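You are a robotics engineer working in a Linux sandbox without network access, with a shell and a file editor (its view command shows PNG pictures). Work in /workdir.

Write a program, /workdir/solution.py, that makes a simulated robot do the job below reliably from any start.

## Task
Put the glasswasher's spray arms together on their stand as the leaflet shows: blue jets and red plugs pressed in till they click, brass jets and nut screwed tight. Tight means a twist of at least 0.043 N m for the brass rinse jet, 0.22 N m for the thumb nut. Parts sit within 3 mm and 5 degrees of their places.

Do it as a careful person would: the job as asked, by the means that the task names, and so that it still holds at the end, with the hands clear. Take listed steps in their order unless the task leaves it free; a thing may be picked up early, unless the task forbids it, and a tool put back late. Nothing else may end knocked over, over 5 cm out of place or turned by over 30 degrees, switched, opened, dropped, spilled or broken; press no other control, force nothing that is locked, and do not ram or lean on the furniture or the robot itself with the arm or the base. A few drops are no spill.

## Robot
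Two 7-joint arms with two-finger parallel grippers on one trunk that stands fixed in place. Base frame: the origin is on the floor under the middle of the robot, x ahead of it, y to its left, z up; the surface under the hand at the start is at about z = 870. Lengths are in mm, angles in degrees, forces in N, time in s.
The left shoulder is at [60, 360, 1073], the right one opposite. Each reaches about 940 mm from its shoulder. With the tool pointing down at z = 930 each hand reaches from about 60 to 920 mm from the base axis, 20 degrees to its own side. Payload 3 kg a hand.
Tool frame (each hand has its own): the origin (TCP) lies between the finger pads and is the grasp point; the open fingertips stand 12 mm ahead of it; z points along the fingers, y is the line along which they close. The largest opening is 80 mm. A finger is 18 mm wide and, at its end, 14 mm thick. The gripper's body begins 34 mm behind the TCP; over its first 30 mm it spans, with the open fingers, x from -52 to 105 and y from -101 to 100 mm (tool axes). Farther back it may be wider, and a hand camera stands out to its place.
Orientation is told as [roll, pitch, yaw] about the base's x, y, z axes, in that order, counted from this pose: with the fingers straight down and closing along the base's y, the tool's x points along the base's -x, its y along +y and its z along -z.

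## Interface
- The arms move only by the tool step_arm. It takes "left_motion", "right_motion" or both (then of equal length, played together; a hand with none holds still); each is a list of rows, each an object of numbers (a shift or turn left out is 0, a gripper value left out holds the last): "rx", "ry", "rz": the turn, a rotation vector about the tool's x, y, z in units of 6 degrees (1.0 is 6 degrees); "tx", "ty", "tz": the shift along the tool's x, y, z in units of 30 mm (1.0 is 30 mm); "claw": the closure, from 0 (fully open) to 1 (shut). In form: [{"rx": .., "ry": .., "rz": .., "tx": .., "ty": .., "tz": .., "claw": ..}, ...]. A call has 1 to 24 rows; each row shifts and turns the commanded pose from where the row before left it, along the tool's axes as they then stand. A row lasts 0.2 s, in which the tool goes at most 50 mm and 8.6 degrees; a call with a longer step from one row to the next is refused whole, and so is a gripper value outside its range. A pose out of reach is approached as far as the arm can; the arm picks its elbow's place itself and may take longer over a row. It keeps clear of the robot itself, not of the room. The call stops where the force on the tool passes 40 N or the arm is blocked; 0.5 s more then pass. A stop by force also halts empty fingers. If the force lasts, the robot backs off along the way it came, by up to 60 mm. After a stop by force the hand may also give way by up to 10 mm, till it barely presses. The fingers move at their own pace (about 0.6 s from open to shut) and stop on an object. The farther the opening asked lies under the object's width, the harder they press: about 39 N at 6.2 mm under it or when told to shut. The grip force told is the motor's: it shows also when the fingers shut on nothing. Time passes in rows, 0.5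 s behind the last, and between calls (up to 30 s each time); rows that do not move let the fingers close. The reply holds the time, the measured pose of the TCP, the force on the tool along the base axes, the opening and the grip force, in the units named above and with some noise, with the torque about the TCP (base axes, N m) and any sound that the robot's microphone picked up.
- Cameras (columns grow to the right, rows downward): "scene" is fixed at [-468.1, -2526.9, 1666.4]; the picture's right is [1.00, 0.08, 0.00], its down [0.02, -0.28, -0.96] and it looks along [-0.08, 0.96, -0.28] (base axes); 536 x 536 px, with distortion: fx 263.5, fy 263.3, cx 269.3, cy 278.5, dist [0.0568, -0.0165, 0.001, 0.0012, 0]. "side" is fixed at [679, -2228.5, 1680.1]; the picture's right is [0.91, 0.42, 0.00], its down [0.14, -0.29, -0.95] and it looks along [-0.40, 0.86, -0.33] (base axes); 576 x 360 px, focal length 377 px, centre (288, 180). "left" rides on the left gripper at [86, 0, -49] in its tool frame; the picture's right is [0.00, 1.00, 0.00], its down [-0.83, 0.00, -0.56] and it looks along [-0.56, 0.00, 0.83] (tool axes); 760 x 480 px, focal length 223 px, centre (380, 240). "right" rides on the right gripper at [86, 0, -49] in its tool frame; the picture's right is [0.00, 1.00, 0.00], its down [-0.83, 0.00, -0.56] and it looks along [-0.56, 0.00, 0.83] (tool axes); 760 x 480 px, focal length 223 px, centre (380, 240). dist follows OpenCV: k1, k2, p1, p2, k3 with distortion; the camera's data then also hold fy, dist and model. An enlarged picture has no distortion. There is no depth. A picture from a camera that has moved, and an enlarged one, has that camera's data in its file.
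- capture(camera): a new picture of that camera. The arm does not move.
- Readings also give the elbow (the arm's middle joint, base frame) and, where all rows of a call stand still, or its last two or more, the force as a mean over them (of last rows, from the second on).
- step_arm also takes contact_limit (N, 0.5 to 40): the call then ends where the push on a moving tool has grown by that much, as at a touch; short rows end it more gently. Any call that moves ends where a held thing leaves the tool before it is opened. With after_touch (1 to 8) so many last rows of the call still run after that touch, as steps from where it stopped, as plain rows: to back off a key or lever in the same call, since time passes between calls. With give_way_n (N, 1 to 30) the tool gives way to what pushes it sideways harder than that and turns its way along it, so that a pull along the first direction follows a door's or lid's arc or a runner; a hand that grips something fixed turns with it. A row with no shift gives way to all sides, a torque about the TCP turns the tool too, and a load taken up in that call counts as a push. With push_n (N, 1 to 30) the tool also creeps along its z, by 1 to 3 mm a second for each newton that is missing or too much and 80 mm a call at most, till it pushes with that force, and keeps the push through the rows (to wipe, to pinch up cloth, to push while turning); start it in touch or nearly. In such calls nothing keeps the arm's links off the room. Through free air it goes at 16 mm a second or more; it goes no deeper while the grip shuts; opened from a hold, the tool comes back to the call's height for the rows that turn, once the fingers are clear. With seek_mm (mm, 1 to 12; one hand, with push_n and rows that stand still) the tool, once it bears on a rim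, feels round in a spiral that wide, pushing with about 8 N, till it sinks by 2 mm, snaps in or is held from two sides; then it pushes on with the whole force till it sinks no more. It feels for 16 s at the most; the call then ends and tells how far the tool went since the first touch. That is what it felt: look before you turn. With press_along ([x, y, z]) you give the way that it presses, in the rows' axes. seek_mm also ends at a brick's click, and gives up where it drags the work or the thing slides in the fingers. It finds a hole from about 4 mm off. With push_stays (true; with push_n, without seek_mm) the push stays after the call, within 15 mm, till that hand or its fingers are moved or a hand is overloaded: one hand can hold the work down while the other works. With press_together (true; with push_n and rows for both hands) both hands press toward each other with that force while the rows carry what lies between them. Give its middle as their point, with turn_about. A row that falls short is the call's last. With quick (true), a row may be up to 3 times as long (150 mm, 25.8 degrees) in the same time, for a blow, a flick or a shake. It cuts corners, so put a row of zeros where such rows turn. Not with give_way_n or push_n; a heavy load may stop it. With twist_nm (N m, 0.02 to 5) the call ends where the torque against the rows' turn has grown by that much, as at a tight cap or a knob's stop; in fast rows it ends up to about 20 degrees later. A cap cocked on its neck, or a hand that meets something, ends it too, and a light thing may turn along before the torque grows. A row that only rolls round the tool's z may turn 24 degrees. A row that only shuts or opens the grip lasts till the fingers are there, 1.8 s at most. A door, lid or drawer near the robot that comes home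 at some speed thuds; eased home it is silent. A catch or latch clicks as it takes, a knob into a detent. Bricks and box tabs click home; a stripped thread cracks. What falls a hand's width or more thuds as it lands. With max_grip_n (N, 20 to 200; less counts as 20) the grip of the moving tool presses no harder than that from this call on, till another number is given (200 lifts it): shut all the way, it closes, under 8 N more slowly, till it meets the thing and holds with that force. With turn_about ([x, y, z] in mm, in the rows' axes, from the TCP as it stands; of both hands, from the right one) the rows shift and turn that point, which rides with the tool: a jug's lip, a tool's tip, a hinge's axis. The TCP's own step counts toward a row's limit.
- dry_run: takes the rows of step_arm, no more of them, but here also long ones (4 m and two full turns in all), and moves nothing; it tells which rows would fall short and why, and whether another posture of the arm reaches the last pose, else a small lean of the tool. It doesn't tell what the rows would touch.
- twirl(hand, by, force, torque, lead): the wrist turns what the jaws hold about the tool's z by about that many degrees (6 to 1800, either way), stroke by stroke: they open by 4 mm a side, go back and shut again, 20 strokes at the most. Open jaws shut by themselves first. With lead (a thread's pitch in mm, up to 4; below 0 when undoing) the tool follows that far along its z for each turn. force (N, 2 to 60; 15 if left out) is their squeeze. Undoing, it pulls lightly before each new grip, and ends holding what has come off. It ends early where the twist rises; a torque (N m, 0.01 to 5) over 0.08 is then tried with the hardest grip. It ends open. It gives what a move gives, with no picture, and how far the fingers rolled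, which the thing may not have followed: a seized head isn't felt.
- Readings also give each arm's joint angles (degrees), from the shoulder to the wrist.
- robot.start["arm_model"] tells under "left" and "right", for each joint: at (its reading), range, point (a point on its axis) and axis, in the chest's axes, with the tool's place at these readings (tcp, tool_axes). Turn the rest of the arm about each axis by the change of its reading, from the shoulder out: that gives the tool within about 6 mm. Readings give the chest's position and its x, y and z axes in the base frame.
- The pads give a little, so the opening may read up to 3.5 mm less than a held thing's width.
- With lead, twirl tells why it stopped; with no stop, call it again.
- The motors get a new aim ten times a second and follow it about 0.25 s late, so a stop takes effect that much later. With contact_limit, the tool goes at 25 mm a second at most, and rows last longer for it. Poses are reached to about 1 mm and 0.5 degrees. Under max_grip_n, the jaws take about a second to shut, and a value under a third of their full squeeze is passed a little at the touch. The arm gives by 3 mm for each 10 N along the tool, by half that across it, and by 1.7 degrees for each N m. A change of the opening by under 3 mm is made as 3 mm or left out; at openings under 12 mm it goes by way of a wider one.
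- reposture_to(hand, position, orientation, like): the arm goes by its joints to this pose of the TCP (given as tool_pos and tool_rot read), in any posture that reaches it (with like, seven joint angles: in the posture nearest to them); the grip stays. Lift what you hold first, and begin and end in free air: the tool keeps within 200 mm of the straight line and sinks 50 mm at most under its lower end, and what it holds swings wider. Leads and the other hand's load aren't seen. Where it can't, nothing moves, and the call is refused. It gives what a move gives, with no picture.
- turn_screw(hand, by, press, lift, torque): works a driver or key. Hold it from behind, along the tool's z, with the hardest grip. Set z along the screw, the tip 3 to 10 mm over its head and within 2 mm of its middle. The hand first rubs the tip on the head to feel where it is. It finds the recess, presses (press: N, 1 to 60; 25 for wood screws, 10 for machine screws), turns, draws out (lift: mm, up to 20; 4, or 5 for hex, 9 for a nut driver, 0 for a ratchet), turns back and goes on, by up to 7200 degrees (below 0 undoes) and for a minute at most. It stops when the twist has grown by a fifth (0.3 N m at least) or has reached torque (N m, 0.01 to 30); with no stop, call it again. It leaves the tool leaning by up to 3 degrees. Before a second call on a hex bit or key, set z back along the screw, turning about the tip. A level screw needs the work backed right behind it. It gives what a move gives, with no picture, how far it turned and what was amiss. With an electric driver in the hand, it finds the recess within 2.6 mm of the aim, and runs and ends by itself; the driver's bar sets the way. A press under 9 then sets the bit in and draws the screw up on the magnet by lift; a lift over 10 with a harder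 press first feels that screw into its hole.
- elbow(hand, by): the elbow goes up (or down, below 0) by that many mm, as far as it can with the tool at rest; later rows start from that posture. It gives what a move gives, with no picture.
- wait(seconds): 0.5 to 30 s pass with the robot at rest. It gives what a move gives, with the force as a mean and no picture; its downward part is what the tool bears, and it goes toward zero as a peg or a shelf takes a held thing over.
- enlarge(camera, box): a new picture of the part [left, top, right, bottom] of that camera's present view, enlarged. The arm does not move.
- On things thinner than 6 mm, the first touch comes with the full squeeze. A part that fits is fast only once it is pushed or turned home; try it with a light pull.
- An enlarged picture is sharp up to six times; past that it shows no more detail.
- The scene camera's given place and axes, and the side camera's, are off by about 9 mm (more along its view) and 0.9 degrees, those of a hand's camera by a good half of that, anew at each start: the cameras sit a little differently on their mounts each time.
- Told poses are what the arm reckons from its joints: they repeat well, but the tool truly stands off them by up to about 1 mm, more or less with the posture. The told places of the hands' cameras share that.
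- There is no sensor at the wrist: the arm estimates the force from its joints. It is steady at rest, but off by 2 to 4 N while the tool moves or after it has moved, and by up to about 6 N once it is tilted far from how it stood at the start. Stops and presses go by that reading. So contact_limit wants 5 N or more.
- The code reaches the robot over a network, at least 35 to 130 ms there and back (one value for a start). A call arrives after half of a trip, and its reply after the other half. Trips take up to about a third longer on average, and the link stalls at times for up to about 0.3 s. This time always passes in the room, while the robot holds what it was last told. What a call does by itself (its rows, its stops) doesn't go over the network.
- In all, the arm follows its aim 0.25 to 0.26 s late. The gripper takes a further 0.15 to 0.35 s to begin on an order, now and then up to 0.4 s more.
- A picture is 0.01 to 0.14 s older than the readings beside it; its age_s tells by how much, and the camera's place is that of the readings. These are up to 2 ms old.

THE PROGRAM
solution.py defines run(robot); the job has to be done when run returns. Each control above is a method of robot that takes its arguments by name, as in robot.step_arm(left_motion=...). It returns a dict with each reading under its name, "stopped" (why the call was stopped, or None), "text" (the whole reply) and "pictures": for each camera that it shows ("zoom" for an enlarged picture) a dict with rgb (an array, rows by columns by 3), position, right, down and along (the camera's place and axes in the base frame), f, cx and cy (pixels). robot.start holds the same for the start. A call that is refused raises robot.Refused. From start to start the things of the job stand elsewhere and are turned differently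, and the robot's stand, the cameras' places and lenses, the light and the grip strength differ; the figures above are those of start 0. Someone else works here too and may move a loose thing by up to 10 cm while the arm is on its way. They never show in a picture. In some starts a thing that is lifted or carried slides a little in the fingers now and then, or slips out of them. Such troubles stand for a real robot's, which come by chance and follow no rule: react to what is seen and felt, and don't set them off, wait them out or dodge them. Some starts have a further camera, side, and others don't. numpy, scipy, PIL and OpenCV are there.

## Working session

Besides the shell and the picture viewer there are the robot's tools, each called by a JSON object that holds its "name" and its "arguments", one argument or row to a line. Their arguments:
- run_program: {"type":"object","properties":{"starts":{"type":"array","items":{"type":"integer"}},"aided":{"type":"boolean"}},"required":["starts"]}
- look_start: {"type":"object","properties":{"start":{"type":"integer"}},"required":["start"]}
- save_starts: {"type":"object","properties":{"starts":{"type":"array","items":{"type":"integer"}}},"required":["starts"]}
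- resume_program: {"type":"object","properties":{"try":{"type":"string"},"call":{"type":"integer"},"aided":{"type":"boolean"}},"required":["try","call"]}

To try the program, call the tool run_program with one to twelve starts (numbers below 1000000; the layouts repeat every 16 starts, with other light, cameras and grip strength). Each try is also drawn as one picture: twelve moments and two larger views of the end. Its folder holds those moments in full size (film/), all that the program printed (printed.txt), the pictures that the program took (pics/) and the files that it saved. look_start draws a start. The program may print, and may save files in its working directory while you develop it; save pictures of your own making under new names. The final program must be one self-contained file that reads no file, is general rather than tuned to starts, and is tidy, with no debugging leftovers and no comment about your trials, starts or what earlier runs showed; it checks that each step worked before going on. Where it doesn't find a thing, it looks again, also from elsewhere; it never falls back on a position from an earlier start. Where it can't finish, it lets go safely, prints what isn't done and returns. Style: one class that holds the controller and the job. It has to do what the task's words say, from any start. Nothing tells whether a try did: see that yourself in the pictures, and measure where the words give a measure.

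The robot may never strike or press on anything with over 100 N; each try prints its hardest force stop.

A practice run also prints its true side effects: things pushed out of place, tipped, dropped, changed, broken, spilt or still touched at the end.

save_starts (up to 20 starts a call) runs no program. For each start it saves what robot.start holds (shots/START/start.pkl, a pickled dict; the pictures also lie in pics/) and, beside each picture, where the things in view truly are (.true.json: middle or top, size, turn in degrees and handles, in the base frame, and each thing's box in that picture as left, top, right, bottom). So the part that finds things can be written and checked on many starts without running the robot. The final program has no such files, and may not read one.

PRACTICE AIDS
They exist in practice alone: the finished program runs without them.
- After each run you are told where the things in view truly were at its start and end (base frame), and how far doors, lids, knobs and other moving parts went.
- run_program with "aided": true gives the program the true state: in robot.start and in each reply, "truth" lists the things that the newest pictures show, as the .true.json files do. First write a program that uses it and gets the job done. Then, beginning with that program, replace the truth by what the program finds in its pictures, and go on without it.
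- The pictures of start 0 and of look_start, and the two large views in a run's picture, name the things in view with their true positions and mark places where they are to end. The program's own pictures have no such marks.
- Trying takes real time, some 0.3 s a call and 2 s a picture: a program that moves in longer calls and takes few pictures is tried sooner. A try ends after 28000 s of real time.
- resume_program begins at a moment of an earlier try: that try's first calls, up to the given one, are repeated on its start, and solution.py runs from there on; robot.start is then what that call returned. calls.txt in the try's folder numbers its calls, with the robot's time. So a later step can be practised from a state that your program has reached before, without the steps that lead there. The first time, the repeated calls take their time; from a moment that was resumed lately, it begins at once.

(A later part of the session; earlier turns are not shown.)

```bash
cd /workdir && cat src/d_look.py src/e_survey.py
```

```text
    # ------------------------------------------------------------ taking pictures

    def view(self, hand, picture):
        """A picture made ready for fitting, with the frames of the room and the tool in its camera's axes."""
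        rgb, told = picture['rgb'].astype(np.float32), np.eye(4)
        told[:3] = np.transpose([picture[key] for key in ('right', 'down', 'along', 'position')])
        hsv = cv2.cvtColor(cv2.GaussianBlur(rgb + 1, (0, 0), 1) / np.float32(self.whites[hand]), cv2.COLOR_RGB2HSV)
        hsv[..., 0] = (hsv[..., 0] + 30) % 360
        return Record(hand=hand, told=told, room=inv(told @ self.mounts[hand]),
                      tool=inv(CAMERA_MOUNT @ self.mounts[hand]), opening=self.opening(hand),
                      focal=picture['f'], centre=np.array([picture['cx'], picture['cy']]) - 0.5,
                      soft=cv2.GaussianBlur(16 * np.sqrt(rgb), (0, 0), 0.8), hsv=hsv, fields={}, masks={})

    def photograph(self, hand, *regions):
        """An enlarged view that just takes in the regions, each a centre and its reach along x, y and z."""
        corners = np.vstack([centre + grid(*[(-1, 1)] * 3).T * reach for centre, reach in regions])
        whole = self.robot.start['pictures'][hand]
        size = np.array(whole['rgb'].shape[1::-1])
        lens = Record(focal=whole['f'], centre=np.array([whole['cx'], whole['cy']]))
        pixels = np.clip(project(lens, carry(inv(self.tool(hand) @ CAMERA_MOUNT @ self.mounts[hand]), corners)), 0, size)
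        half = np.clip((np.ptp(pixels, axis=0) / size).max(), 1 / 6, 1) * size / 2
        centre = np.clip((pixels.min(0) + pixels.max(0)) / 2, half, size - half)
        box = np.rint(np.r_[centre - half, centre + half]).astype(int).tolist()
        return self.view(hand, self.command('enlarge', camera=hand, box=box)['pictures']['zoom'])

    def scenery(self, view, *left_out):
        """What may hide things in a view, as bodies in the camera's axes."""
        things = [part for part in self.parts if not any(part is other for other in left_out)]
        if self.stand is not None and not any(other is STAND for other in left_out):
            things.append(body(STAND, rigid(*self.stand)))
        bodies = [body(jaws(view.opening)[0], view.tool)] + [body(t.model, view.room @ t.frame) for t in things]
        if self.held and self.held.hand == view.hand and not any(other is self.held for other in left_out):
            bodies.append(body(self.held.model, view.tool @ self.held.frame))
        return bodies

    # ------------------------------------------------------------ finding the stand and calibrating

    def sight_stand(self, view):
        return sighting(view, STAND, lambda at: view.room @ rigid(*at), self.scenery(view, STAND))

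    def spot_stand(self, view, level):
        """Seek the stand's blue foot anywhere in a view. Gives the quality of the match and the place."""
        seen = self.sight_stand(view)
        places = grid(span(350, 950, 5), span(-500, 500, 5), [level])
        foot = circles([(55, 17), (40, 17)], 25)[:, :3]
        share = sample(colour_mask(view, STAND), project(view, carry(seen.place(places), foot))).mean(1)
        guess = places[:, share >= share.max() - 0.05].mean(1)
        guess = best_of(seen, guess, guess[:, None] + grid(around(24, 2), around(24, 2), [0]), 3)
        place = fit([seen], guess, (5, 5, 0.05))
        return share.max() * quality(seen, place), place

    def find_stand(self):
        """Find the stand roughly, in the pictures of the start or else from other directions."""
        level = 870 - TABLE_TOP
        views = [self.view(hand, self.robot.start['pictures'][hand]) for hand in SIDES]
        for turn in (25, -50, 0):
            score, place = max((self.spot_stand(view, level) for view in views), key=lambda found: found[0])
            if score > 0.15:
                self.bench, self.stand = place, place
                self.leaflet = self.leaflet_at(185, 0, -330, 420)
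                return
            for hand in SIDES:
                self.move(hand, self.pose(hand) + [-40, 0, 20, 0, turn * SIDES[hand]])
            views = [self.view(hand, self.command('capture', camera=hand)['pictures'][hand]) for hand in SIDES]
        raise RuntimeError('the stand is not to be seen')

    def calibrate(self):
        """Find how the cameras sit on the hands, from the finger pads and two views each of the stand."""
        pads, stands, sheets = [], [], []
        for hand, side in SIDES.items():
            self.set_jaws(hand, FULL_OPENING)
            for stop in ([-40, 70 * side, 195, -28, -35 * side], [-40, 200 * side, 250, 0, 10 * side]):
                self.travel(hand, np.r_[self.stand, 0, 0] + stop)
                stands.append(self.photograph(hand, (self.stand + [0, 0, 10], (72, 72, 12)),
                                              (self.stand + [0, 0, 125], (12, 12, 12))))
                if stop[3]:
                    sheets.append(self.photograph(hand, (self.stand + [270, 0, 70], (30, 330, 70))))
            pads.append(self.photograph(hand, (self.pose(hand)[:3], (15, 62, 15))))
        self.solve_mounts(pads, stands)
        for view in sheets:
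            view.room = inv(view.told @ self.mounts[view.hand])
        self.measure_leaflet(sheets)

    def solve_mounts(self, pads, stands):
        """Fit both mounts, the stand's place and a small error in each told pose to the views."""
        mount = {'left': slice(0, 6), 'right': slice(6, 12)}
        guess = np.r_[np.zeros(12), self.stand, np.zeros(3 * len(stands))]
        spread = np.r_[[4, 4, 4, 0.6, 0.6, 0.6] * 2, 20, 20, 0.5, [0.4] * 3 * len(stands)]

        def pad_sighting(view):
            return sighting(view, jaws(FULL_OPENING)[1],
                            lambda v: inv(CAMERA_MOUNT @ rigid(*v[mount[view.hand]])), [])

        def stand_sighting(view, error):
            return sighting(view, STAND, lambda v: inv(view.told @ rigid(*v[mount[view.hand]]))
                            @ rigid(*(v[12:15] + v[error:error + 3])), self.scenery(view, STAND))

        def search(seen, values, first, offsets, tolerance):
            trials = np.tile(values[:, None], offsets.shape[1])
            trials[first:first + 3] += offsets
            return best_of(seen, values, trials, tolerance)

        values, sightings = guess, []
        for view in pads:
            sightings.append(pad_sighting(view))
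            values = search(sightings[-1], values, mount[view.hand].start, grid(*[around(12, 1)] * 3), 0.7)
        for error, view in zip(range(15, len(guess), 3), stands):
            sightings.append(stand_sighting(view, error))
            values = search(sightings[-1], values, error, grid(around(18, 1.5), around(18, 1.5), around(8, 2)), 1.5)
        values = fit(sightings, guess, spread, values, windows=(7, 7, 5, 3.5, 2.5))
        if min(quality(seen, values) for seen in sightings) < 0.25:
            raise RuntimeError('the cameras could not be calibrated')
        self.mounts = {hand: rigid(*values[mount[hand]]) for hand in SIDES}
        self.bench = self.stand = values[12:15]

    def leaflet_at(self, foot, turn, right, left):
        frame = rigid(*self.bench) @ rigid(foot, 0, TABLE_TOP, rz=turn) @ rigid(ry=LEAFLET_LEAN)
        length = LEAFLET_HEIGHT / np.cos(np.radians(LEAFLET_LEAN))
        return body(model(blocks=[((0, right, 0), (3, left, length))]), frame)

    def measure_leaflet(self, views):
        """Find the leaning plane on which two views show the same print, and where the print ends."""
        across, up = span(-330, 330, 3), span(12, 125, 3)
        points, greys = grid([0], across, up).T, [view.soft.mean(2) for view in views]

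        def match(foot, turn):
            frame = self.leaflet_at(foot, turn, 0, 0).frame
            a, b = (sample(grey, project(view, carry(view.room @ frame, points))).reshape(len(across), -1)
                    for view, grey in zip(views, greys))
            a, b = a - cv2.blur(a, (5, 5)), b - cv2.blur(b, (5, 5))
            return (2 * a * b).sum(1) / (a * a + b * b + 10).sum(1)

        foot, turn = max(grid(span(170, 290, 2), around(4, 1)).T, key=lambda trial: match(*trial).mean())
        gain = np.r_[0, np.cumsum(match(foot, turn) - 0.25)]
        right, left = np.unravel_index(np.triu(gain - gain[:, None]).argmax(), (len(gain),) * 2)
        if left - right > 80:
            self.leaflet = self.leaflet_at(foot - 2, turn, across[right] - 4, 420)
        self.chart()

    # ------------------------------------------------------------ finding the loose parts

    def likely_places(self, view, kind, others):
        """Points over the bench at which a view may show a part of this kind."""
        pixels = grid(np.arange(0, view.hsv.shape[1], 4), np.arange(0, view.hsv.shape[0], 4)).T
        points = back_project(view, pixels, self.bench[2] + max(np.mean(kind.band), 8))
        inside = (abs(points - self.bench - [-40, -20, 0]) < [310, 460, 20]).all(1)
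        if not inside.any():
            return []
        pixels, points = pixels[inside], points[inside]
        scale = scale_at(view, rigid(*np.median(points, 0)))
        if kind.vivid:
            mask = colour_mask(view, kind).astype(np.float32)
            inner, outer = (cv2.GaussianBlur(mask, (0, 0), size * kind.radius * scale) for size in (0.5, 1.2))
            scores = 2 * sample(inner - outer, pixels)
        else:
            frames = view.room @ rigid(*(points - [0, 0, np.mean(kind.band)]).T)
            scores = agreement(view, crown(kind, 40, slice(1)), frames, 1.5 * scale) - 0.15
        places = []
        for _ in range(kind.count + 4):
            point = points[scores.argmax()]
            if scores.max() > 0.3 and in_sight(view, carry(view.room, point[None]), others)[0]:
                places.append(point)
            scores[norm(points - point, axis=1) < 1.4 * kind.radius] = 0
        return places

    def drop(self, view, points):
        """The shortest shift along the line of sight that rests the points on the furniture."""
        steps = around(45, 0.25)
        shifts = steps[:, None] * unit(points.mean(0) - inv(view.room)[:3, 3])
        gaps = headroom(self.map.ground, points + shifts[:, None])
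        lands = (gaps[:-1] >= 0) & (gaps[1:] < 0)
        return shifts[np.argmin(abs(steps[:-1]) + 100 * (gaps[:-1] > 1) + 1000 * ~lands)] * lands.any()

    def plausibility(self, part):
        """How likely a part is to rest like this where it is."""
        ground = height(self.map.ground, middle(part) + (part.kind.radius + 4) * grid(*[(-1, 0, 1)] * 2, [0]).T)
        if askew(part):
            return 0.85 if np.ptp(ground) > 3 else 0.65
        if part.kind.stem and tilt(part.frame) < 45:
            return 1.2 if ground[4] > self.bench[2] + 5 else 0.6
        return 0.8 if tilt(part.frame) > 135 else 1

    def locate(self, view, kind, point, others, reach):
        """The stance and place in which a part of this kind, with its middle near the point, fits a view best."""
        nudges, found = np.r_[grid(around(2, 0.5), around(2, 0.5), [0]), np.zeros((3, 81))], []
        for stances in kind.stances:
            for guess in first_guesses(view, kind, stances, point, reach):
                lean = 15 if askew(guess) else 0.05
                part = refit(view, view.room, guess, others, (3, 3, 4, lean, lean, 15), nudges, 0.5)
                part.score = likeness(view, part, others) * self.plausibility(part)
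                found.append(part)
        part = max(found, key=lambda part: part.score)
        points = carry(part.frame, thin(part.model.surface, 1500))
        if not askew(part):
            points = np.array([[*middle(part)[:2], points[:, 2].min()]])
        part.frame = rigid(*self.drop(view, points)) @ part.frame
        return part

    def spot_parts(self, view):
        """All that looks like a loose part in a view."""
        others = self.scenery(view, *self.loose()) + [body(self.leaflet.model, view.room @ self.leaflet.frame)]
        found = []
        for kind in LEAFLET_ORDER:
            for point in self.likely_places(view, kind, others) if self.count_fitted(kind) < kind.count else []:
                point = point + self.drop(view, point[None] - [0, 0, max(np.mean(kind.band), 7 * kind.vivid)])
                found.append(self.locate(view, kind, point, others, 0.65 * kind.radius if kind.vivid else 3))
        return found

    def loose(self, kind=None):
        return [part for part in self.parts if not part.fitted and (kind is None or part.kind is kind)]

    def count_fitted(self, kind):
        return sum(part.fitted and part.kind is kind for part in self.parts)

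    def keep_best(self, found):
        """Of the finds, keep the best ones that there are parts for and that do not overlap."""
        def clash(a, b):
            return any(norm(middle(b) + b.frame[:3, 0] * solid.at[0] - middle(a)) < 0.7 * (a.kind.radius + solid.radius)
                       for solid in b.model.lathes)

        self.parts = [part for part in self.parts if part.fitted]
        for part in sorted(found, key=lambda part: -part.score - 0.15 * (part.kind in ARMS)):
            if (part.score > 0.25 and sum(other.kind is part.kind for other in self.parts) < part.kind.count
                    and not any(clash(part, other) or clash(other, part) for other in self.parts)):
                self.parts.append(part)
        self.chart()
```

```bash
cd /workdir && cat dev/lib.py dev/data.py dev/cache.py dev/rec.py dev/d1.py dev/mk2.sh dev/t12.py dev/truth.py; ls runs | tail -30; ls my | head -80
```

```text
import sys,pickle,glob,time,json
sys.path.insert(0,'/workdir/dev')
_src=''.join(open(f).read() for f in sorted(glob.glob('/workdir/src/[a-z]_*.py')))
open('/workdir/dev/_all.py','w').write(_src)
exec(compile(_src,'/workdir/dev/_all.py','exec'))
np.set_printoptions(precision=2, suppress=True, linewidth=170)
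def tile(ims,cols,sc=1,name='/workdir/my/v.png',flip=True):
    ims=[cv2.resize(np.ascontiguousarray(i[::-1,::-1] if flip else i),None,fx=sc,fy=sc,interpolation=cv2.INTER_AREA) for i in ims]
    while len(ims)%cols: ims.append(0*ims[0])
    cv2.imwrite(name,np.vstack([np.hstack(ims[i:i+cols]) for i in range(0,len(ims),cols)]))
def dots(im,uv,col=(0,255,255),r=10):
    for a in uv:
        if abs(a).max()<5000: cv2.circle(im,tuple(np.round(a*16).astype(int)),r,col,-1,cv2.LINE_AA,4)
    return im
def bgr(view): return np.ascontiguousarray(np.clip((view.soft/16)**2,0,255).astype(np.uint8)[:,:,::-1])
def overlay(seen,values,im=None,col=(0,255,255),r=10):
    im=bgr(seen.view) if im is None else im; e=edges_of(seen,values)
    return dots(im,image_edges(seen.view,e,seen.place(values))[0],col,r) if len(e) else im
def readlog(d):
    out=[]
    with open(d+'/log.pkl','rb') as f:
        while True:
            try: out.append(pickle.load(f))
            except EOFError: return out
def decode(r):
    r=dict(r)
    if 'pictures' in r: r['pictures']={c:{**p,'rgb':cv2.imdecode(p['rgb'],1)} for c,p in r['pictures'].items()}
    return r
class EndOfLog(Exception): pass
class Replay:
    class Refused(Exception): pass
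    def __init__(s,d): s.log=readlog(d); s.start=decode(s.log[0][2]); s.n=0
    def __getattr__(s,name):
        def call(**k):
            s.n+=1
            if s.n>=len(s.log): raise EndOfLog('end')
            nm,a,r=s.log[s.n]
            if nm=='refused': raise s.Refused(r['text'])
            if nm!=name: raise EndOfLog(f'diverged at {s.n}: {nm} vs {name}')
            return decode(r)
        return call
from lib import *
def calibrated(d,hook=None):
    """Job calibrated from a run's log, plus all later views (offline, independent of the motion code)."""
    log=readlog(d); j=Job(Record(start=decode(log[0][2]))); j.find_stand(); pics=[]
    for nm,a,r in log[1:]:
        if nm=='enlarge': pics.append((a['camera'],r,dict(j.readings)))
        elif nm!='refused': j.readings.update(r)
    def view(k):
        h,r,rd=pics[k]; j.readings=rd; return j.view(h,decode(r)['pictures']['zoom'])
    V=[view(k) for k in range(8)]
    j.solve_mounts([V[3],V[7]],[V[0],V[2],V[4],V[6]])
    j.measure_leaflet([view(1),view(5)])
    return j,view,len(pics)
def cached(n):
    c=pickle.load(open('/workdir/my/cal.pkl','rb'))[n]; log=readlog(c['dir']); j=Job(Record(start=decode(log[0][2]))); pics=[]
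    j.mounts=c['mounts']; j.stand=j.bench=c['stand']; j.leaflet=c['leaflet']
    for nm,a,r in log[1:]:
        if nm=='enlarge': pics.append((a['camera'],r,dict(j.readings)))
        elif nm!='refused': j.readings.update(r)
    def view(k):
        h,r,rd=pics[k]; j.readings=rd; return j.view(h,decode(r)['pictures']['zoom'])
    return j,view,len(pics)
from data import *
# calibrate once per start, keep the results
out={}
for n in range(16):
    d=f'/workdir/runs/018_start{n}' if n<4 else f'/workdir/runs/019_start{n}'
    j,view,N=calibrated(d)
    out[n]=dict(dir=d,mounts=j.mounts,stand=j.stand,leaflet=j.leaflet)
    print(n,j.stand,N,j.leaflet.frame[:3,3]-j.stand,j.leaflet.model.blocks[0,:,1])
pickle.dump(out,open('/workdir/my/cal.pkl','wb'))


import pickle, time, traceback
np.set_printoptions(precision=2, suppress=True, linewidth=170)
class Recorder:
    def __init__(s, robot):
        s.r = robot; s.start = robot.start; s.Refused = robot.Refused; s.f = open('log.pkl', 'wb'); s.n = 0; s.put('start', {}, robot.start)
    def put(s, name, args, reply):
        r = {k: v for k, v in reply.items() if k != 'pictures'}
        if name in ('start', 'enlarge', 'capture'):
            r['pictures'] = {c: {**p, 'rgb': cv2.imencode('.png', p['rgb'], [cv2.IMWRITE_PNG_COMPRESSION, 1])[1]} for c, p in reply['pictures'].items() if c in ('left', 'right', 'zoom')}
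        pickle.dump((name, args, r), s.f); s.f.flush()
    def __getattr__(s, name):
        def call(**k):
            s.n += 1
            try: o = getattr(s.r, name)(**k)
            except s.Refused as e:
                s.put('refused', k, {'text': str(e)}); raise
            s.put(name, k, o); return o
        return call
def run(robot):
    r=Recorder(robot); j=Job(r)
    j.find_stand(); print(j.stand); j.chart()
    try: j.calibrate()
    except RuntimeError as e: print(e)
    print(j.stand,j.leaflet.frame[:3,3]-j.stand,j.leaflet.model.blocks[0,:,1],j.readings['time_s'])
    for hand in ('right','left'):
        side=SIDES[hand]
        for stop in ([20,215*side,262,0,0],[20,330*side,262,0,-90*side]):
            try: j.travel(hand,np.r_[j.stand,0,0]+stop)
            except RuntimeError as e: print(hand,stop,e); continue
            cam=(j.tool(hand)@CAMERA_MOUNT)[:3,3]
            for a in (30,240):
                for b in (-120,120):
                    c=carry(rigid(cam[0],cam[1],j.stand[2]+8,rz=stop[4]),np.array([[a,b,0.]]))[0]
                    j.photograph(hand,(c,(125,125,0)))
    print(j.readings['time_s'])
cd /workdir; cat src/[a-z]_*.py dev/rec.py dev/$1.py > solution.py; python -m py_compile solution.py && wc -l solution.py
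from data import *
from truth import things
import sys
ims=[]; MASK='m' in sys.argv
if MASK: sys.argv.remove('m')
def crop(v,p,txt):
    c=project(v,carry(v.room,middle(p)[None]))[0]; sc=v.focal/carry(v.room,middle(p)[None])[0,2]; R=max(p.kind.radius*1.9,17)*sc; k=52/R
    M=np.array([[-k,0,52+k*c[0]],[0,-k,52+k*c[1]]]); im=cv2.warpAffine(bgr(v),M,(104,104),flags=cv2.INTER_CUBIC)
    im=np.clip(im*1.5,0,255).astype(np.uint8)
    e=outline(v,p.model,v.room@p.frame,[],90); uv=image_edges(v,e,v.room@p.frame)[0]
    m=cv2.warpAffine(colour_mask(v,p.kind).astype(np.uint8)*255,M,(104,104)); m=cv2.cvtColor(m,cv2.COLOR_GRAY2BGR)//2
    dots(m,uv@M[:,:2].T+M[:,2],r=5); raw=im.copy()
    dots(im,uv@M[:,:2].T+M[:,2],r=5); im=np.vstack([raw,m]) if MASK else im; cv2.putText(im,txt,(1,10),0,.36,(255,255,255),1); return im
for n in map(int,sys.argv[1:]):
    j,view,N=cached(n); j.chart(); T=things(n); found=[]; t0=time.time(); V={}
    for k in (8,9,10,11,16,17,18,19):
        v=V[k]=view(k); f=j.spot_parts(v); v.fields.clear()
        for p in f: p.k=k
        found+=f
    j.keep_best(found); t=time.time()-t0
    rest=sorted([p for p in found if not any(norm(middle(p)-middle(q))<10 for q in j.parts)],key=lambda p:-p.score)
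    P=sorted(j.parts,key=lambda p:[k.name for k in LEAFLET_ORDER].index(p.kind.name)); errs=[]
    for p in P:
        c=carry(p.frame,np.array([[0,0,(p.model.surface[:,2].min()+p.model.surface[:,2].max())/2]]))[0]
        t_=min(T,key=lambda t:norm(t['centre']-c)); d=norm(t_['centre']-c)
        errs.append(f"{d:.0f}/{tilt(p.frame)-t_['tilt']:.0f}" if d<20 else '-')
        ims.append(crop(V[p.k],p,f'{p.score:.2f} t{tilt(p.frame):.0f} '+errs[-1]))
    ims+=[0*ims[0]]*(18-len(P))
    print(n,f'{t:.0f}s',len(found),len(P),' '.join(errs),'| min',round(min(p.score for p in P),2),'rest',[(p.kind.name,float(round(p.score,2)),(middle(p)-j.stand).round()[:2].tolist()) for p in rest[:3]])
tile(ims,18,1,flip=False,name=f'/workdir/my/v{sys.argv[1]}.png')
import json,glob,numpy as np
def things(n):
    out=[]
    for f in sorted(glob.glob(f'/workdir/shots/{n}/pics/*.true.json')):
        d=json.load(open(f)); d=d if isinstance(d,list) else d.get('things',d)
        for t in d:
            if not any(o['name']==t['name'] and np.linalg.norm(np.subtract(o['centre'],t['centre']))<3 for o in out): out.append(t)
    return out
if __name__=='__main__':
    import cv2
    ims=[]
    for n in range(16):
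        T=things(n); ring=[t for t in T if 'ring' in t['name']]
        S=np.array(ring[0]['centre'][:2])+[-5,125]
        im=np.full((400,900,3),230,np.uint8); P=lambda x,y:(int(420-y),int(280-x))
        cv2.rectangle(im,P(-90,-360),P(190,345),(150,150,150),-1); cv2.circle(im,P(0,0),65,(120,60,30),-1)
        for x,a,b in((65,-300,-150),(10,150,260),(65,150,260),(10,285,315),(65,285,315)): cv2.rectangle(im,P(x-11,a),P(x+11,b),(110,110,110),-1)
        col={'push':(255,0,0),'bras':(0,160,220),'flus':(0,0,255),'thru':(255,255,255),'spac':(0,160,0),'spin':(200,200,200),'thum':(0,0,0)}
        cnt={}
        for t in T:
            x,y=np.array(t['centre'][:2])-S; a=np.radians(t['yaw']); k=t['name'][:4]; cnt[k]=cnt.get(k,0)+1
            if 'arm' in t['name']:
                d=np.array([np.cos(a),np.sin(a)])*t['size'][0]/2; cv2.line(im,P(x-d[0],y-d[1]),P(x+d[0],y+d[1]),(190,190,190),28 if k=='wide' else 16)
        for t in T:
            x,y=np.array(t['centre'][:2])-S; k=t['name'][:4]
            if k in col:
                cv2.circle(im,P(x,y),int(t['size'][0]/2),col[k],-1)
                if t['tilt'] not in(0,90) or (t['tilt']==0 and k in('push','bras')) or (t['tilt']==90 and k not in('push','bras')): cv2.putText(im,str(t['tilt']),P(x,y-10),0,.6,(0,0,0),2)
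            elif 'arm' not in t['name']: print(n,t)
        cv2.putText(im,f'{n} S={S}',(5,20),0,.7,(0,0,0),2); ims.append(cv2.resize(im,None,fx=.55,fy=.55,interpolation=cv2.INTER_AREA)); print(n,S,cnt)
    cv2.imwrite('/workdir/my/v.png',np.vstack([np.hstack(ims[i:i+4]) for i in range(0,16,4)]))
009_start0
010_start0
011_start0
012_start0
013_start0
014_start0
015_start0
015_start1
015_start2
015_start3
015_start4
015_start5
016_start0
017_start0
018_start0
018_start1
018_start2
018_start3
019_start10
019_start11
019_start12
019_start13
019_start14
019_start15
019_start4
019_start5
019_start6
019_start7
019_start8
019_start9
cal.pkl
crops.pkl
layouts.png
res0.pkl
res1.pkl
starts0.png
starts1.png
starts2.png
starts3.png
survey3.png
v.png
v0.png
v2.png
v3.png
v8.png
va.png
vb.png
vc.png
```

```bash
cd /workdir && cat dev/base.py dev/e6.py dev/e4.py | head -260
```

```text
import math, pickle, time
import numpy as np, cv2
from scipy.spatial.transform import Rotation as Rot
np.set_printoptions(precision=2, suppress=True, linewidth=160)
R0 = np.diag([-1.0, 1.0, -1.0])
def rpy(r=0,p=0,y=0): return Rot.from_euler('xyz',[r,p,y],degrees=True).as_matrix()@R0
def to_rpy(R): return Rot.from_matrix(R@R0).as_euler('xyz',degrees=True)
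def rv(v): return Rot.from_rotvec(np.asarray(v,float),degrees=True).as_matrix()
def unit(v): v=np.asarray(v,float); return v/np.linalg.norm(v)
def proj(pic,P):
    d=np.asarray(P,float)-pic['position']
    z=d@pic['along']
    return np.stack([pic['cx']+pic['f']*(d@pic['right'])/z, pic['cy']+pic['f']*(d@pic['down'])/z],-1)
class B:
    def __init__(s,robot):
        s.r=robot; s.last=dict(robot.start); s.n=0; s.pics=dict(robot.start.get('pictures',{})); s.log=[]
    def call(s,name,**k):
        o=getattr(s.r,name)(**k)
        if name!='dry_run':
            s.last.update(o); s.pics.update(o.get('pictures') or {})
        return o
    def pose(s,h): return np.array(s.last[h+'_tool_pos'],float), rpy(*s.last[h+'_tool_rot'])
    def rows(s,h,way,claw=None,mm=45.,deg=8.):
        p,R=s.pose(h); out=[]
        for (p1,R1) in way:
            p1=np.asarray(p1,float)
            w=Rot.from_matrix(R.T@R1).as_rotvec(degrees=True)
            n=max(1,math.ceil(np.linalg.norm(p1-p)/mm),math.ceil(np.linalg.norm(w)/deg))
            d=(p1-p)/n
            for i in range(n):
                t=R.T@d/30
                row=dict(tx=t[0],ty=t[1],tz=t[2],rx=w[0]/n/6,ry=w[1]/n/6,rz=w[2]/n/6)
                if claw is not None: row['claw']=claw
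                out.append({k:float(v) for k,v in row.items()}); R=R@rv(w/n)
            p=p1
        return out
    def go(s,h,p,R=None,claw=None,mm=45.,deg=8.,**k):
        if R is None: R=s.pose(h)[1]
        rows=s.rows(h,[(p,R)],claw,mm,deg)
        for i in range(0,len(rows),24):
            o=s.call('step_arm',**{h+'_motion':rows[i:i+24]},**k)
            if o['stopped']: break
        q,Q=s.pose(h)
        print('go',h,np.asarray(p),'err',q-p,Rot.from_matrix(Q@R.T).as_rotvec(degrees=True),'F',s.last[h+'_force'],'w',s.last[h+'_gripper_width'],o['stopped'],'t',s.last['time_s'])
        return o
    def grip(s,h,w,**k):
        o=s.call('step_arm',**{h+'_motion':[dict(claw=float(1-w/80))]},**k)
        print('grip',h,w,'->',s.last[h+'_gripper_width'],s.last[h+'_finger_force'],s.last[h+'_force'],o['stopped'])
        return o
    def zoom_box(s,h,box,name=None):
        pic=s.call('enlarge',camera=h,box=[int(round(b)) for b in box])['pictures']['zoom']
        if name: s.save(pic,name)
        return pic
    def save(s,pic,name):
        cv2.imwrite(name+'.png',pic['rgb'][:,:,::-1]); pickle.dump(pic,open(name+'.pkl','wb'))
    def cam(s,h):
        p,R=s.pose(h)
        return dict(position=p+R@np.array([86,0,-49.]),right=R@np.array([0,1.,0]),down=R@unit([-0.8274,0,-0.5616]),along=R@unit([-0.5616,0,0.8274]),f=222.7,cx=380.,cy=240.)
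    def zoom_at(s,h,P,z=6,name=None):
        u,v=proj(s.cam(h),P); w,hh=380/z,240/z
        u=min(max(u,w),760-w); v=min(max(v,hh),480-hh)
        return s.zoom_box(h,[u-w,v-hh,u+w,v+hh],name)
def keep(b,h,name,pic):
    pic=dict(pic); pic['tool']=b.pose(h); pic['width']=b.last[h+'_gripper_width']; pic['joints']=b.last[h+'_joint angles']; pic['hand']=h
    b.save(pic,name)
class X(B):
    def __init__(s,robot):
        B.__init__(s,robot); s.yaw={h:s.last[h+'_tool_rot'][2] for h in('left','right')}
    def state(s,h):
        r=np.array(s.last[h+'_tool_rot'],float); r[2]+=360*round((s.yaw[h]-r[2])/360); return np.r_[s.last[h+'_tool_pos'],r]
    def mv(s,h,*way,mm=40.,deg=7.,tag='',**k):
        a=s.state(h); pts=[a]
        for w in way:
            w=np.r_[w,a[len(w):]].astype(float); d=w-a; L=np.linalg.norm(d[:3])
            n=max(1,math.ceil(L/mm),math.ceil(np.linalg.norm(d[3:])/deg))
            ts=list((np.arange(n)+1)/n)
            if L>8: e=min(3/L,1/n); ts=[t*(1-e) for t in ts]+[1]
            pts+=[a+d*t for t in ts]; a=w
        s.yaw[h]=a[5]; rows=[]
        for p,q in zip(pts,pts[1:]):
            R=rpy(*p[3:]); t=R.T@(q[:3]-p[:3])/30; w=Rot.from_matrix(R.T@rpy(*q[3:])).as_rotvec(degrees=True)/6
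            rows.append(dict(zip(('tx','ty','tz','rx','ry','rz'),map(float,np.r_[t,w]))))
        for i in range(0,len(rows),24):
            o=s.call('step_arm',**{h+'_motion':rows[i:i+24]},**k)
            if o['stopped']: break
        print(tag,'mv',h,a,'err',s.state(h)-a,'F',s.last[h+'_force'],'w',s.last[h+'_gripper_width'],o['stopped'],s.extra(o))
        return o
    def extra(s,o): return {k:v for k,v in o.items() if not k.startswith(('left_','right_','chest','pictures','text','truth','stopped')) and 'joints allow' not in k}
    def z(s,h,P,zz,n): keep(s,h,n,s.zoom_at(h,P,zz))
    def tr(s,*names):
        for t in s.last.get('truth',[]):
            if any(n in t['name'] for n in names): print('   truth',t['name'],t['centre'],t['yaw'],t['tilt'],t['foot_top_z'])
BRASS=[(0,-5.5),(3,-5.5),(4,-4.3),(4,0),(7.5,0),(7.5,10),(4,13.5),(0,13.5)]
def shot(b,h,P,zz,n):
    b.z(h,P,zz,n); return load(n+'.pkl')
def fit(pics,parts,pose,x0,sig,Ls,name):
    X=np.array(x0,float)
    for L in Ls:
        obs=[observe(p,parts,inv(cam(p))@pose(X),L) for p in pics]
        def res(x):
            o=[(x-x0)/sig*3]
            for k,p in enumerate(pics):
                M=inv(cam(p))@pose(x)
                for part,E,q,nn,w,uv in obs[k]:
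                    r=((px(p,app(M,part.points(E)[0]))-q)*nn).sum(1); o.append(w*r/(1+(r/(L/4))**2)**.35)
            return np.concatenate(o)
        X=least_squares(res,X,max_nfev=8).x
    cv2.imwrite(name+'f.png',draw(pics[0],observe(pics[0],parts,inv(cam(pics[0]))@pose(X),3))); print('fit',name,X); return X
def narrow(b,h,P,name,g=90):
    p=shot(b,h,P,2,name)
    hub=[(8.5,0),(17,0),(17,16),(10,16),(8.5,14.5)]; sock=[(4.35,11),(7.5,11),(7.5,18.7),(5,18.7),(4.35,18)]
    parts=[Lathe(hub,skip=(0,1))]+[Lathe(sock,(s*d,0,0),skip=(0,1)) for s in(1,-1) for d in (62,132)]
    pose=lambda x:T(rv([0,0,x[3]])@rv([0,x[4],0]),x[:3])
    return pose(fit([p],parts,pose,np.array([705.3,25,970,g,0]),np.array([.2,.2,.2,3,3]),(16,10,6,4,3),name))
def show(b,h,o): print(b.state(h),b.last[h+'_force'],b.last[h+'_wrist_torque'],b.last[h+'_gripper_width'],o['stopped'],b.extra(o))
def run(robot):
    b=X(robot); S=np.array([705.3,25.0]); h='left'
    b.grip(h,32); b.mv(h,[715,325,1000,0,0,-20]); b.mv(h,[715,325,925]); b.z(h,[715,325,887],2.5,'p0'); b.mv(h,[715,325,901],contact_limit=6); b.grip(h,5)
    K=np.array([705.6-136*.7071,24.3+136*.7071,949.3])
    b.mv(h,[715,325,1000]); b.mv(h,[K[0],K[1],1000,0,0,-20]); b.mv(h,[K[0],K[1],K[2]+14+12]); p=shot(b,h,K+[0,0,8],3,'p1')
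    hub=[(8.3,0),(22.9,0),(22.9,22.2),(9.9,22.2),(8.3,20.7)]; sock=[(4.3,15),(8.5,15),(8.5,23.2),(5.3,23.2),(4.3,22.3)]; ps=[(6.7,15),(11,15),(11,23.2),(7.6,23.2),(6.7,22.3)]
    parts=[Lathe(sock,(d,0,0),skip=(0,1)) for d in (75.5,105.5)]+[Lathe(ps,(136,0,0),skip=(0,1))]
    pose=lambda x:T(rv([0,0,x[3]]),x[:3]); x=fit([p],parts,pose,np.array([705.5,24.5,926,135]),np.array([.3,.3,.2,2]),(20,14,10,6,4,3),'p1'); K=app(pose(x),[136,0,23.2])
    b.mv(h,[K[0],K[1],K[2]+14+9]); b.mv(h,[K[0],K[1],K[2]+15.5],mm=1.5); b.grip(h,30); b.z(h,K,4,'p2'); b.mv(h,[K[0],K[1],K[2]+45]); b.grip(h,0); b.mv(h,[K[0],K[1],K[2]+26])
    b.call('step_arm',left_motion=[dict(tz=5/30)]*3)
    for i in range(14):
        o=b.call('step_arm',left_motion=[dict(tz=2/30)])
        print(b.state(h),b.last[h+'_force'],o['stopped'],b.extra(o))
        if b.last[h+'_force'][2]>33 or o['stopped'] or 'heard' in o: break
    b.tr('wide'); b.call('step_arm',left_motion=[dict(tz=-10/30)]*7); b.z(h,K,4,'p3'); b.tr('wide','plug')
    b.mv(h,[560,250,1050,0,-30,-40]); b.mv(h,[560,250,1045]); p,R=b.pose(h); rs=np.random.RandomState(0)
    for i in range(16):
        d=rs.uniform(-1,1,3)*[1.5,1.5,12] if i%2 else rs.uniform(-1,1,3)*[15,15,20]; n=[1,3,6][i%3]; t=R.T@d/30/n; p=p+d
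        b.call('step_arm',left_motion=[dict(tx=t[0],ty=t[1],tz=t[2])]*n); print('dead',n,d,b.pose(h)[0]-p)
    b.mv(h,[400,330,1150,0,0,0])
    h='right'; K=np.array([705.1,-37.2,988.5])
    b.grip(h,24); b.mv(h,[K[0],K[1],1020,0,0,0]); b.mv(h,[K[0],K[1],1005.5],contact_limit=6)
    for tq in (0.045,0.065,0.08,0.11,0.15,0.2,0.28,0.4):
        o=b.call('twirl',hand=h,by=1500 if tq<.05 else 120,force=15,torque=tq,lead=1.25); print(tq); show(b,h,o)
        if 'heard' in o: break
    b.z(h,K,4,'p4')
BRASS=[(0,-5.5),(3,-5.5),(4,-4.3),(4,0),(7.5,0),(7.5,10),(4,13.5),(0,13.5)]
def shot(b,h,P,zz,n):
    b.z(h,P,zz,n); return load(n+'.pkl')
def fit(pics,parts,pose,x0,sig,Ls,name):
    X=np.array(x0,float)
    for L in Ls:
        obs=[observe(p,parts,inv(cam(p))@pose(X),L) for p in pics]
        def res(x):
            o=[(x-x0)/sig*3]
            for k,p in enumerate(pics):
                M=inv(cam(p))@pose(x)
                for part,E,q,nn,w,uv in obs[k]:
                    r=((px(p,app(M,part.points(E)[0]))-q)*nn).sum(1); o.append(w*r/(1+(r/(L/4))**2)**.35)
            return np.concatenate(o)
        X=least_squares(res,X,max_nfev=8).x
    cv2.imwrite(name+'f.png',draw(pics[0],observe(pics[0],parts,inv(cam(pics[0]))@pose(X),3))); print('fit',name,X); return X
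def narrow(b,h,P,name,g=90):
    p=shot(b,h,P,2,name)
    hub=[(8.5,0),(17,0),(17,16),(10,16),(8.5,14.5)]; sock=[(4.35,11),(7.5,11),(7.5,18.7),(5,18.7),(4.35,18)]
    parts=[Lathe(hub,skip=(0,1))]+[Lathe(sock,(s*d,0,0),skip=(0,1)) for s in(1,-1) for d in (62,132)]
    pose=lambda x:T(rv([0,0,x[3]])@rv([0,x[4],0]),x[:3])
    return pose(fit([p],parts,pose,np.array([705.3,25,970,g,0]),np.array([.2,.2,.2,3,3]),(16,10,6,4,3),name))
def run(robot):
    b=X(robot); h='left'; S=np.array([705.3,25.0])
    arc=lambda g,z:[S[0]+120*math.cos(math.radians(g)),S[1]+120*math.sin(math.radians(g)),z,0,0,g-180]
    b.grip(h,36); b.mv(h,arc(88,1000)); b.mv(h,arc(88,945),contact_limit=6); b.grip(h,25)
    b.mv(h,*[arc(g,945) for g in np.linspace(88,135,12)[1:]]); b.z(h,[*S,949],1.3,'c0'); b.grip(h,36); b.mv(h,arc(135,1030)); b.tr('wide')
    b.mv(h,[400,330,1150,0,0,0]); h='right'
    b.grip(h,38); b.mv(h,[710,-165,1000,0,0,30]); b.mv(h,[710,-165,925]); b.mv(h,[710,-165,902],contact_limit=6); b.grip(h,15)
    b.mv(h,[710,-165,1050]); b.mv(h,[*S,1050]); b.mv(h,[*S,1035]); b.mv(h,[*S,975],contact_limit=8); b.grip(h,38); b.mv(h,[*S,1050]); b.tr('sleeve')
    rot=[0,-20,65]; R=rpy(*rot); G=np.array([840,-155.5,888])-R@[0,0,6]
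    b.grip(h,44); b.mv(h,[780,-200,1050]); b.mv(h,[*(G+[0,0,90]),*rot]); b.mv(h,[*(G+[0,0,20])]); b.z(h,G,2,'c1'); b.mv(h,[*G],contact_limit=8)
    b.grip(h,20); b.mv(h,[*(G+[0,0,30])],mm=10); b.z(h,b.pose(h)[0],2,'c2'); b.tr('narrow')
    G=np.array([*S,980])-R@[0,0,6]
    b.mv(h,[820,-160,1060],mm=25); b.mv(h,[*(G+[0,0,65])],mm=25); b.mv(h,[*(G+[0,0,42])]); b.z(h,b.pose(h)[0],3,'c3')
    b.mv(h,[*(G+[0,0,1])],contact_limit=8); b.grip(h,44); b.mv(h,[*(G+[0,0,70])]); b.tr('narrow','wide')
    b.mv(h,[690,-60,1080,0,0,0]); N=narrow(b,h,[705,-40,988],'c4')
    rot=[0,50,-82]; R=rpy(*rot); d=np.array([math.cos(math.radians(-82)),math.sin(math.radians(-82)),0]); O=np.array([616,-243,885.5])-3.75*d
    G=O-R@[1,0,12]
    b.grip(h,26); b.mv(h,[600,-240,1050],[*(G+[0,0,80]),*rot]); b.mv(h,[*(G+[0,0,20])]); p=shot(b,h,O,5,'c5')
    pose=lambda x:T(rv([0,0,x[3]])@rv([0,90,0]),x[:3]); parts=[Lathe(BRASS)]
    x=fit([p],parts,pose,np.r_[O,-82],np.array([2,2,.1,5]),(30,20,12,8,5,3),'c5')
    rot=[0,50,x[3]]; R=rpy(*rot); G=x[:3]-R@[2.6,0,12.9]; print('lowest',(G+R@[-8.75,0,12.3])[2])
    b.mv(h,[*(G+[0,0,12]),*rot]); b.mv(h,[*G],contact_limit=6); b.grip(h,5); b.mv(h,[*(G+[0,0,130])])
    b.mv(h,[660,-120,1040,0,-40,40]); p=shot(b,h,b.pose(h)[0]+b.pose(h)[1]@[0,0,9],6,'c6'); Tt=T(p['tool'][1],p['tool'][0])
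    x=fit([p],parts,lambda x:Tt@T(rv([0,x[3],0])@rv([x[4],0,0]),x[:3]),np.array([2.6,0,12.9,-140,0]),np.array([2,1,2,2,2]),(30,20,12,8,5,3),'c6')
    rot=[0,-180-x[3],40]; R=rpy(*rot); K=app(N,[-62,0,18.7]); G=K-R@x[:3]; print('K',K)
    b.mv(h,[*(G+[0,0,30]),*rot]); b.mv(h,[*(G+[0,0,9])]); b.z(h,K,5,'d0')
    b.mv(h,[*(G+[0,0,1.5])],mm=1,contact_limit=5,tag='touch'); b.z(h,K,5,'d1')
    b.grip(h,22); b.z(h,K,5,'d2'); b.tr('brass','narrow')
    b.mv(h,[*(G+[0,0,45])]); b.mv(h,[K[0],K[1],1050,0,0,0]); b.z(h,K,4,'d3')
```

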